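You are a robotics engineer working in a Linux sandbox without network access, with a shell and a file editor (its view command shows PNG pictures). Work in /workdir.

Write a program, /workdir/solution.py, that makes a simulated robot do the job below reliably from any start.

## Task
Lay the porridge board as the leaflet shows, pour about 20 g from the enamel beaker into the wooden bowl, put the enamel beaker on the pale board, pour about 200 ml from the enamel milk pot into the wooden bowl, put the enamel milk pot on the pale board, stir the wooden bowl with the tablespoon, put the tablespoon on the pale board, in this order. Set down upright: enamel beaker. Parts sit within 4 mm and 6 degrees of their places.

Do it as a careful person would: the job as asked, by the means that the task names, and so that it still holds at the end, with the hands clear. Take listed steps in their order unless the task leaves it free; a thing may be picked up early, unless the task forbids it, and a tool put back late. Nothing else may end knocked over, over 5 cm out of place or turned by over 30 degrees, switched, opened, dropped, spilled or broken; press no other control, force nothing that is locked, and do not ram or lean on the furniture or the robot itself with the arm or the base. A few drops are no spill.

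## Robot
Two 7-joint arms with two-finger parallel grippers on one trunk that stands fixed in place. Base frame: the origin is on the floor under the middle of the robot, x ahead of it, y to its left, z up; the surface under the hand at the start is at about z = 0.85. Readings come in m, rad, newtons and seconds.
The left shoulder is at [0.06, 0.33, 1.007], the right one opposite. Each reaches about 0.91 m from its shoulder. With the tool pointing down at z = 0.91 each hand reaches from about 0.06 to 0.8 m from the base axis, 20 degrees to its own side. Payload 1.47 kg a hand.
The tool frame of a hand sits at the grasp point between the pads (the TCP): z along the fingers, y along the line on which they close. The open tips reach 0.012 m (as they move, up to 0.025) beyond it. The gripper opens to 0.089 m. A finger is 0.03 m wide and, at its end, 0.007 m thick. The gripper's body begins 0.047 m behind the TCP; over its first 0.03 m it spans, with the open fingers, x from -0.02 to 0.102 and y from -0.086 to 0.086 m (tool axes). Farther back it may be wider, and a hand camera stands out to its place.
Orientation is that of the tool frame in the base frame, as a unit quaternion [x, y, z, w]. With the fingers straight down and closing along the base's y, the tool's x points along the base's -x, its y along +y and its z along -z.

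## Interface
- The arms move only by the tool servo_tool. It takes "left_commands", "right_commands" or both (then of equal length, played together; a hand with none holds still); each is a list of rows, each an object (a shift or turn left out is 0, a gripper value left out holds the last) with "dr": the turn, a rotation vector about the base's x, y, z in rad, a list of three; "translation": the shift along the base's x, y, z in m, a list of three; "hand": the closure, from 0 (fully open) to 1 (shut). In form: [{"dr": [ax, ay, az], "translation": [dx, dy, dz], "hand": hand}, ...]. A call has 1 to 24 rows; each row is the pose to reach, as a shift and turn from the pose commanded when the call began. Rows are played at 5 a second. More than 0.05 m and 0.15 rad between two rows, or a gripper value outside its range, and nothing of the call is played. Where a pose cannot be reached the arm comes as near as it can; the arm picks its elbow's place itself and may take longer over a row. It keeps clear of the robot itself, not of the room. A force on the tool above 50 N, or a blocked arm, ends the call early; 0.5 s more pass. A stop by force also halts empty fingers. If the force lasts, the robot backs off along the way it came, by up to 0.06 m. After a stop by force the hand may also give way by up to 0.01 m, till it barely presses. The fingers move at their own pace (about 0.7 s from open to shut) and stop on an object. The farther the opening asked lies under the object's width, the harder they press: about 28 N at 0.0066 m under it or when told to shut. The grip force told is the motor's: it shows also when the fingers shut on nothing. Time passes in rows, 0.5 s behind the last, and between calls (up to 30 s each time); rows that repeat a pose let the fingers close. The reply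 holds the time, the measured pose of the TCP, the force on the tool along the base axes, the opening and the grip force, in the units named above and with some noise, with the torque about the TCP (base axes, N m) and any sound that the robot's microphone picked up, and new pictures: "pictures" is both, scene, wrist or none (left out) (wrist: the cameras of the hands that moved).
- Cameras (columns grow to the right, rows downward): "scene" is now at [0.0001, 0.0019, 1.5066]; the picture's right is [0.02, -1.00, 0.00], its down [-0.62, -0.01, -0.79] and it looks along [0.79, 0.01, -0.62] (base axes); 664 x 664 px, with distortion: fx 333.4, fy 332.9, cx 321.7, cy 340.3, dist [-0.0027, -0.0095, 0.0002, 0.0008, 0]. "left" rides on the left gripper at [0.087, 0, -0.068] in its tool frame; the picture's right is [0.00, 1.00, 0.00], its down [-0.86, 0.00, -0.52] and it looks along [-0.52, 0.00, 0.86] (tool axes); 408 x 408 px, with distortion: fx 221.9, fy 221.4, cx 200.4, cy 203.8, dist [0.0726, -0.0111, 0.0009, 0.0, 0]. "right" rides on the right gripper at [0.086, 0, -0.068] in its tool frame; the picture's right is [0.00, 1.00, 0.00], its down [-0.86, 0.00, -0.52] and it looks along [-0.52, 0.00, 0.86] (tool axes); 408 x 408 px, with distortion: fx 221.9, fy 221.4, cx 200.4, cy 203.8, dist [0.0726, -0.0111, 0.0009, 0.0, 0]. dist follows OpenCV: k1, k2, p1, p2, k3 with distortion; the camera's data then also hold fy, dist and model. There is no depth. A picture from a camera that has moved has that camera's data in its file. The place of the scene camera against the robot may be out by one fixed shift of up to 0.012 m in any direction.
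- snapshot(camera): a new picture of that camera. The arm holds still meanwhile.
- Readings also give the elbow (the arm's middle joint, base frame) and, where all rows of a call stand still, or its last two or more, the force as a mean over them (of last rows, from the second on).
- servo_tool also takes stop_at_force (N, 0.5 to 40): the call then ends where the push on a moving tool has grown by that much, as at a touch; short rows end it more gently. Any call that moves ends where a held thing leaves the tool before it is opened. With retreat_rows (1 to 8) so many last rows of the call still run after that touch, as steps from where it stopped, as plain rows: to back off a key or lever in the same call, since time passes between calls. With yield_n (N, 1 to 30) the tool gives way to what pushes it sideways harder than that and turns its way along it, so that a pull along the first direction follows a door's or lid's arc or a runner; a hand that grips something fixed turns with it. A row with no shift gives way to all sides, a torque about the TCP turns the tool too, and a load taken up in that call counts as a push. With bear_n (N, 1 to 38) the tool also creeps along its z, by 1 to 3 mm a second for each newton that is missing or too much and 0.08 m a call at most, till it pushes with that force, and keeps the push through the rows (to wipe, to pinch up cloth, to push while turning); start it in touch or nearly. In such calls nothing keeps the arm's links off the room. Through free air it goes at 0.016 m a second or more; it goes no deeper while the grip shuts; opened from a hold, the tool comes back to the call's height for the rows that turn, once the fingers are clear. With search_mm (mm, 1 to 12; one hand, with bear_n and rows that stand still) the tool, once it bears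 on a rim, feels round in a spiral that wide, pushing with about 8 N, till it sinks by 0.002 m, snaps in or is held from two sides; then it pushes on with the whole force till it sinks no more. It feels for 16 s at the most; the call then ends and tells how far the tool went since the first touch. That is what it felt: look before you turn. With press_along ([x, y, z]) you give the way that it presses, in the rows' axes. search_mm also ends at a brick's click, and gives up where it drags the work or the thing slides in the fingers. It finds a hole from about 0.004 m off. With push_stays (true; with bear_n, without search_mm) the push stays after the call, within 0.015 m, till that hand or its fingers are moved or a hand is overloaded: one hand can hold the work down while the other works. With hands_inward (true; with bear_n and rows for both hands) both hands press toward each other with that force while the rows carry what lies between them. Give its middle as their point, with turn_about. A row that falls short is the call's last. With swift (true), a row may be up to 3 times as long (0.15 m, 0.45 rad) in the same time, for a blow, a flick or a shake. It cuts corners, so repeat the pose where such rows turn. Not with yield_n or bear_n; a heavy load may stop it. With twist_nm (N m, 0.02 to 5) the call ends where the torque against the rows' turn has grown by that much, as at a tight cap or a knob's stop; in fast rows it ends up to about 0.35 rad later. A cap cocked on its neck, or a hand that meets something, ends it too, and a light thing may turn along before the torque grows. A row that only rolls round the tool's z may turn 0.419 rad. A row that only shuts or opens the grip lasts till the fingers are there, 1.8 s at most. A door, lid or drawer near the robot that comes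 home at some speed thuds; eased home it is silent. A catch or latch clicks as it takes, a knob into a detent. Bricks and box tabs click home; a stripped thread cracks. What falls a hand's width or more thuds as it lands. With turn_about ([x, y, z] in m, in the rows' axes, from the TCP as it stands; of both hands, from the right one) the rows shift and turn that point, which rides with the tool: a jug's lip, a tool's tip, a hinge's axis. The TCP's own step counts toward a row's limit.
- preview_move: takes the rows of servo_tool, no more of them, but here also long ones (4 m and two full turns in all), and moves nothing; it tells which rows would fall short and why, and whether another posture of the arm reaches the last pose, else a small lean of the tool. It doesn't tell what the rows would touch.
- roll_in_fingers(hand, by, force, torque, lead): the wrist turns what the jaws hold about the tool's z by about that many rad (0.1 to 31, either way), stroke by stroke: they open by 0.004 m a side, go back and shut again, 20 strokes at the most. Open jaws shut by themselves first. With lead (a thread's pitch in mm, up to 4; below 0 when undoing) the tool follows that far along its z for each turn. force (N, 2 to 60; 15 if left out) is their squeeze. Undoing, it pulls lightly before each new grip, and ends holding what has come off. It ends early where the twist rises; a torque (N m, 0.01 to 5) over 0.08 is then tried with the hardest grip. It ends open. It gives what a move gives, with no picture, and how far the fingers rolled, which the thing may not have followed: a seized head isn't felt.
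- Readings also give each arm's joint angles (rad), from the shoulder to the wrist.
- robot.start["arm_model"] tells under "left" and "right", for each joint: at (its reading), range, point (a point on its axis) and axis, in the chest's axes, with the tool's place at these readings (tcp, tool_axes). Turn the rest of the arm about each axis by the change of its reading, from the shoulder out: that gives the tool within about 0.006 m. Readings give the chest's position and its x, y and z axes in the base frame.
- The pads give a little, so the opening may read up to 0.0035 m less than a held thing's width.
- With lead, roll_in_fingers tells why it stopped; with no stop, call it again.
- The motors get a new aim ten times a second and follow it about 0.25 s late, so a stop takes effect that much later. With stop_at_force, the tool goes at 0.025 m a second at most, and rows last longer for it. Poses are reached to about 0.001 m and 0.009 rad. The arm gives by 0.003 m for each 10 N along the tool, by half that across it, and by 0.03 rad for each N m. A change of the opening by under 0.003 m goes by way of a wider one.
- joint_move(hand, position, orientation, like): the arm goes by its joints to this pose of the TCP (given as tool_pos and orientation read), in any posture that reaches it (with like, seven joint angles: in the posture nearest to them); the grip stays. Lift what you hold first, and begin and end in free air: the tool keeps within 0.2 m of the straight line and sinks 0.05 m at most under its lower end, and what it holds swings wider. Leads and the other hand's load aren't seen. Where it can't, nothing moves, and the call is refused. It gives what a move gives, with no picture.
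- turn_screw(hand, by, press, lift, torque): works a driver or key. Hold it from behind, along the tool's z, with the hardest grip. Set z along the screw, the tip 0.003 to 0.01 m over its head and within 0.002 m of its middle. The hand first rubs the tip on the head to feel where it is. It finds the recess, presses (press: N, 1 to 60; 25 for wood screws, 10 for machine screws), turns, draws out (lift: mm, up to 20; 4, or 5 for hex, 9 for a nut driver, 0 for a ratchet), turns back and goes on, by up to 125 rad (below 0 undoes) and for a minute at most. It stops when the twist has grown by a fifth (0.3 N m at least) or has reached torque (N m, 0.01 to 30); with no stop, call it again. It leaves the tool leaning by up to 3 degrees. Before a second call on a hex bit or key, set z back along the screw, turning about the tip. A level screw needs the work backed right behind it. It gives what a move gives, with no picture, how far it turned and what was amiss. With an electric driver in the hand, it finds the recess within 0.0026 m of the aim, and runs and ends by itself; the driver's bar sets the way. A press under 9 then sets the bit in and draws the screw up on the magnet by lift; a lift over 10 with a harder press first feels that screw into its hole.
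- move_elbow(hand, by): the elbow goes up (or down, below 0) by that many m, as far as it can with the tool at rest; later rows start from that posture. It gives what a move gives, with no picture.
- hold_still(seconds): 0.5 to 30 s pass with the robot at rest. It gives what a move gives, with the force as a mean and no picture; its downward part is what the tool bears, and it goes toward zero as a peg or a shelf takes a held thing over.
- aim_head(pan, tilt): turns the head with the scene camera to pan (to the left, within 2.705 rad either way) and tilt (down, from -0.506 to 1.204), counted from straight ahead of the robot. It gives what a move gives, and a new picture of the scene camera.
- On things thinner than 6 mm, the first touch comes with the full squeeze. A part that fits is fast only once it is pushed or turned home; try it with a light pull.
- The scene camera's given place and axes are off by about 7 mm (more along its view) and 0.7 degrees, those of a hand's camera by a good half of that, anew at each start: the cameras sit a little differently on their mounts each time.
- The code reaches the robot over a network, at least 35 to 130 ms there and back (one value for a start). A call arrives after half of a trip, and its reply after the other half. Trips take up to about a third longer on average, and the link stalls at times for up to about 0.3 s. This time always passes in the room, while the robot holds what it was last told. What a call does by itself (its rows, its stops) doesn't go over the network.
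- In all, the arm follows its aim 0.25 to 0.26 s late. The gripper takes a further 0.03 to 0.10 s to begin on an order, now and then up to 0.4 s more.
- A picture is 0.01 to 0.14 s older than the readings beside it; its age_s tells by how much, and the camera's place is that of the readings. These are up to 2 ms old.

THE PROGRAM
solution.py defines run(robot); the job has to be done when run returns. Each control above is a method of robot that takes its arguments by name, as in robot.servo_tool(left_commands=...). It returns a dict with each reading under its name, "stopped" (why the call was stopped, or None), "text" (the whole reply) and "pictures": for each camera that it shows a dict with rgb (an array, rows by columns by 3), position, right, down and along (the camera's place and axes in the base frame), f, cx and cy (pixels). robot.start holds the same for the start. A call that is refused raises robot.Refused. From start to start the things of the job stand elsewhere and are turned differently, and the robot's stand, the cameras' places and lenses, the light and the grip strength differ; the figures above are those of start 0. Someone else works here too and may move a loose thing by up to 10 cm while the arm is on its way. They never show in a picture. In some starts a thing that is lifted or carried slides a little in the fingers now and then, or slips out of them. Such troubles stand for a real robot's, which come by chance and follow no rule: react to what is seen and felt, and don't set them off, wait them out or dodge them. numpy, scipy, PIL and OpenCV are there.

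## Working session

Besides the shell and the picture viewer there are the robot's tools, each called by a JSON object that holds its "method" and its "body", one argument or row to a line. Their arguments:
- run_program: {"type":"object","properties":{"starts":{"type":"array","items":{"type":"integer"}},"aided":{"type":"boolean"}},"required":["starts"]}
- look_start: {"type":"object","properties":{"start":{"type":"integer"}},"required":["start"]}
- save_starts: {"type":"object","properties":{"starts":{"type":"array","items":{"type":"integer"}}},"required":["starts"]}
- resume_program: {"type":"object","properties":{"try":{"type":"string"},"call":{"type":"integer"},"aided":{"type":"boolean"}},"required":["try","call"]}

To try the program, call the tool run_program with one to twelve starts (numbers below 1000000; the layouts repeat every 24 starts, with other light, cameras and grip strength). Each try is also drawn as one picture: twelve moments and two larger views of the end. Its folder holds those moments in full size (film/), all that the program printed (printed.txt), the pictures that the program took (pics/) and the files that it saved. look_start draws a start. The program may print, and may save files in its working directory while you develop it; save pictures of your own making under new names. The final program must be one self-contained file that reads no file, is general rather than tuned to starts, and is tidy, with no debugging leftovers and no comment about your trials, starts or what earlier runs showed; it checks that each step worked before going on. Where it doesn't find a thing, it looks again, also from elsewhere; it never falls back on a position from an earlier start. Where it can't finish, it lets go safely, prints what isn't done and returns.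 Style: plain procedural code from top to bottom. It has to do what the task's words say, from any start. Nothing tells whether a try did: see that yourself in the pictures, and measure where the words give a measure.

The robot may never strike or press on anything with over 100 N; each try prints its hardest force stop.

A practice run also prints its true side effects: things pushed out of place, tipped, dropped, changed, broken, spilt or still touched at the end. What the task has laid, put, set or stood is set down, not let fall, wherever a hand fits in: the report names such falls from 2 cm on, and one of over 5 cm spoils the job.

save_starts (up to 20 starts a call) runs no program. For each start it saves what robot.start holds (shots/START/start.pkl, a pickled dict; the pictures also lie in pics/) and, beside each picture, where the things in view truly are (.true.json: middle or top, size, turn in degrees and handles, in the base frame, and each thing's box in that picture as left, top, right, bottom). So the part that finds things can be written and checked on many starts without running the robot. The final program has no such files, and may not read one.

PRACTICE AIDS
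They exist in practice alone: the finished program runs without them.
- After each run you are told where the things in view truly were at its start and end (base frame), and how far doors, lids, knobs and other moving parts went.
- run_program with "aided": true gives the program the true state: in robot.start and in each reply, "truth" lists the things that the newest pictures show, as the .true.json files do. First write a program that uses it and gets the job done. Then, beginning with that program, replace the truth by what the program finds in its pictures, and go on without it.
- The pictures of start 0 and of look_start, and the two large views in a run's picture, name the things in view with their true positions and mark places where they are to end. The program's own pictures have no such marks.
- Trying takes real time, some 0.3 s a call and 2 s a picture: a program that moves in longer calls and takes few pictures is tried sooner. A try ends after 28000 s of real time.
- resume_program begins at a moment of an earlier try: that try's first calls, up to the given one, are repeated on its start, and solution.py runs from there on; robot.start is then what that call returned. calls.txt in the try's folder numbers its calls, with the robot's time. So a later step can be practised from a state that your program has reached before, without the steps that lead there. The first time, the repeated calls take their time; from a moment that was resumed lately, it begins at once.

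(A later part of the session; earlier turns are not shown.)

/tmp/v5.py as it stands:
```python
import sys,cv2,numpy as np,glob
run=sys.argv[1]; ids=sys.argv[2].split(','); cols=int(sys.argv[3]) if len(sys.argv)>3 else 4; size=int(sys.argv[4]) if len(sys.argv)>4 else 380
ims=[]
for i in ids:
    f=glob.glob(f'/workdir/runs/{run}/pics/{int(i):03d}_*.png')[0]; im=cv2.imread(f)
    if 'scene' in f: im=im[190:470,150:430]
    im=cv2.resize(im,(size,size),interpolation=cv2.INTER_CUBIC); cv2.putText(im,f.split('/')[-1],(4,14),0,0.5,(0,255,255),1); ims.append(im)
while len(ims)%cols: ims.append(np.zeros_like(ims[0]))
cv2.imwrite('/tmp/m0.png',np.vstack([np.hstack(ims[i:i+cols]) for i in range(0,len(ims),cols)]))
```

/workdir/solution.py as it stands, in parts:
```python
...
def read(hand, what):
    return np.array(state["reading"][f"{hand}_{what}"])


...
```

```bash
cd /workdir && python /tmp/v5.py 023_start141 740,743,744,745,748,749,758,762,765,778,782,844 4 360; cp /tmp/m0.png /tmp/m1.png; python /tmp/v5.py 023_start127 282,390,437,473,537,608,674,742,811,866,891,895 4 360; grep -v preview runs/023_start141/calls.txt | awk '$1>660 && $1<696' | awk '{printf "%s:%s:%s ",$1,$2,substr($4,1,5)}'
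```

```text
661:2932.8:servo 662:2933.0:snaps 663:2933.2:snaps 665:2939.2:servo 666:2939.3:snaps 667:2939.5:snaps 668:2941.1:servo 669:2942.9:servo 670:2948.4:servo 671:2948.6:snaps 672:2954.1:servo 673:2954.3:snaps 674:2959.8:servo 675:2960.0:snaps 676:2965.5:servo 677:2965.7:snaps 678:2968.4:servo 679:2973.0:hold_ 680:2973.2:snaps 681:2973.4:snaps 682:2973.9:snaps 684:2977.7:servo 685:2977.8:snaps 686:2978.1:snaps 687:2980.6:servo 688:2981.4:servo 689:2984.9:servo 690:2986.1:servo 691:2988.0:servo 693:2989.7:servo 694:2992.3:joint 695:2992.4:snaps 
```

View /tmp/m1.png

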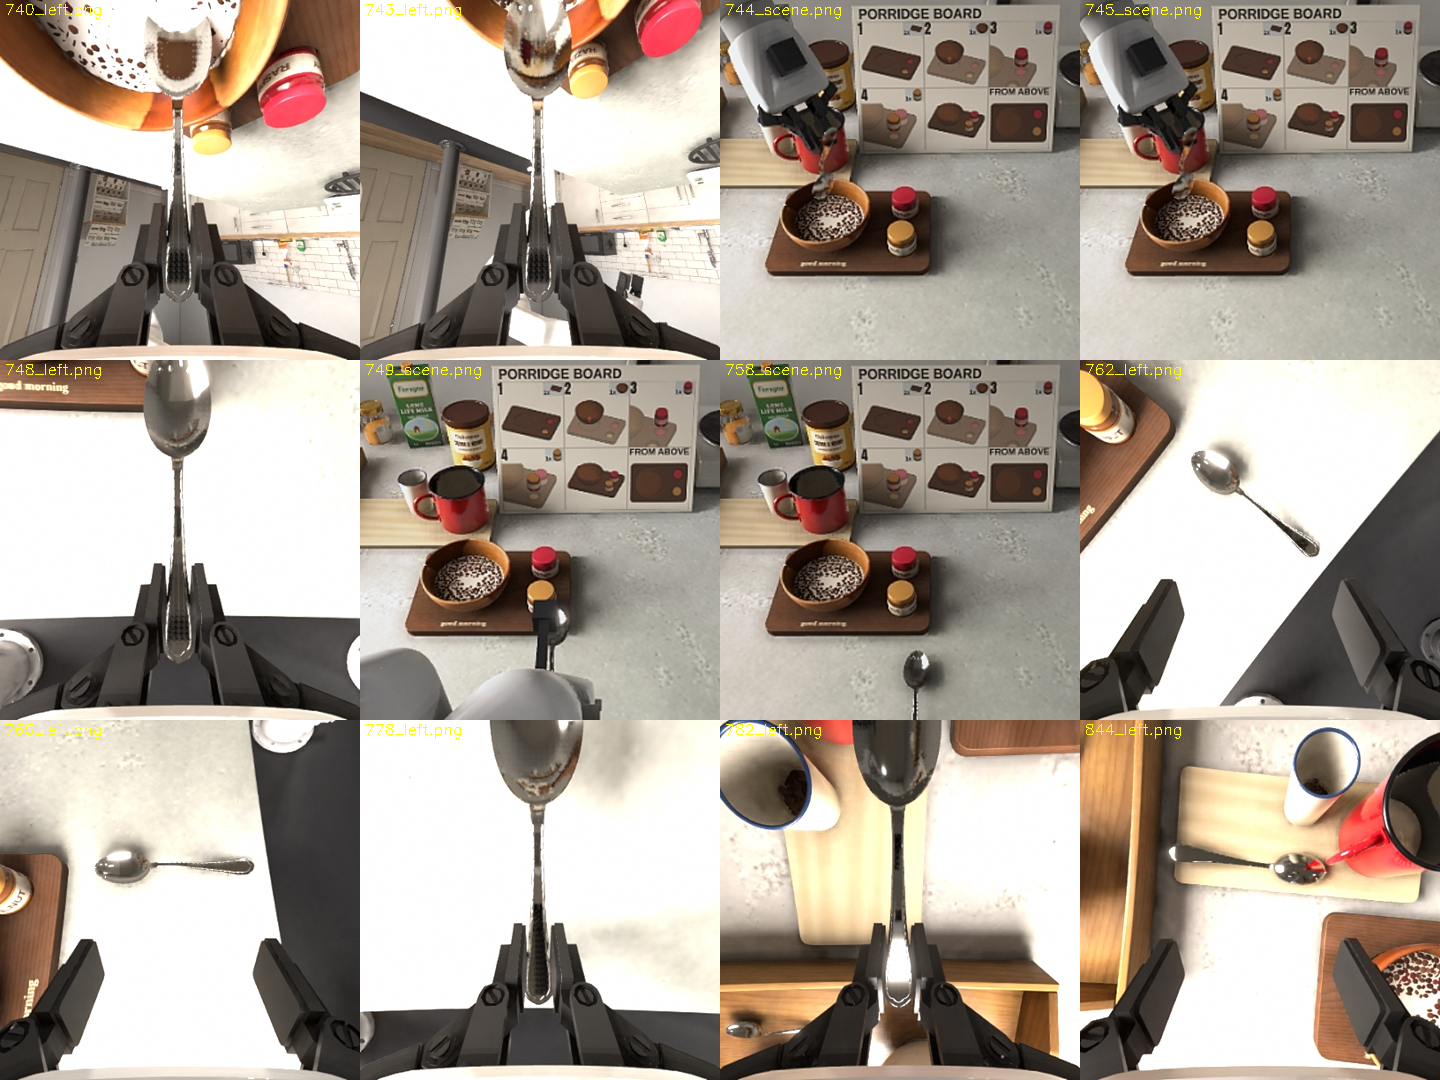

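View /tmp/m0.png

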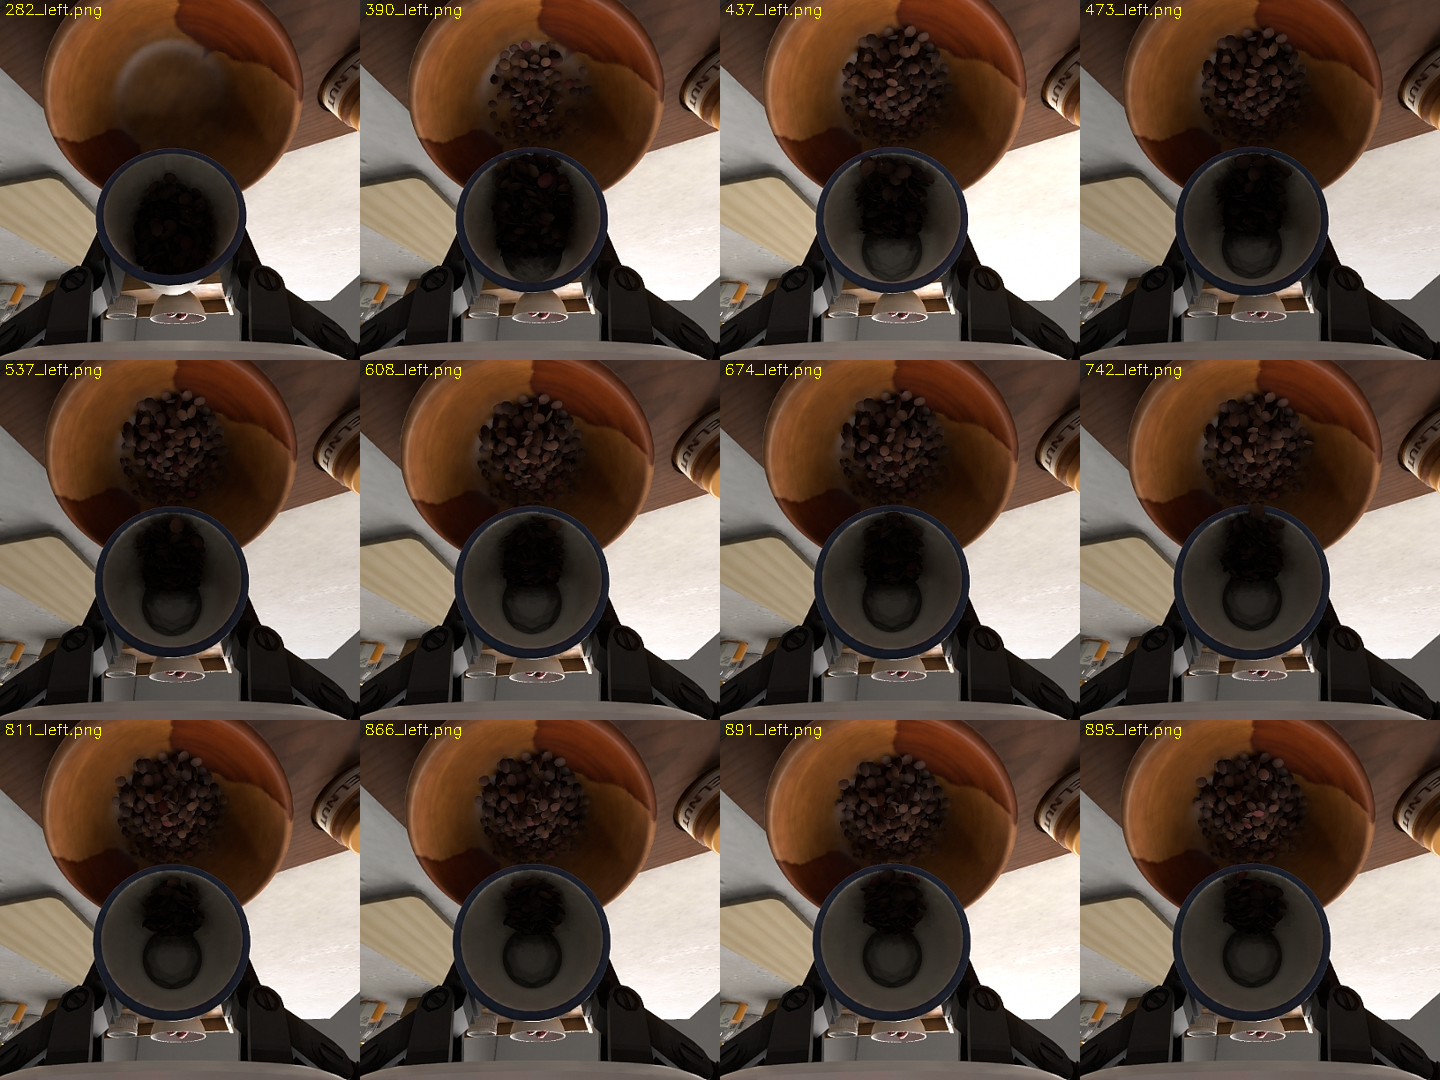

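```bash
cd /workdir && cmp solution.py backup/final_023.py && echo same && python -c "import ast;ast.parse(open('solution.py').read());print('parses')" && wc -l solution.py && grep -nE "open\(|np\.load|pickle|imread|imwrite|\.save\(|truth" solution.py | head; grep -nE "^(import|from) " solution.py; grep -niE "#.*(start [0-9]|trial|earlier run|debug)" solution.py | head
```

```text
same
parses
2013 solution.py
2:from functools import partial
4:import cv2
5:import numpy as np
6:from scipy.spatial.transform import Rotation
```

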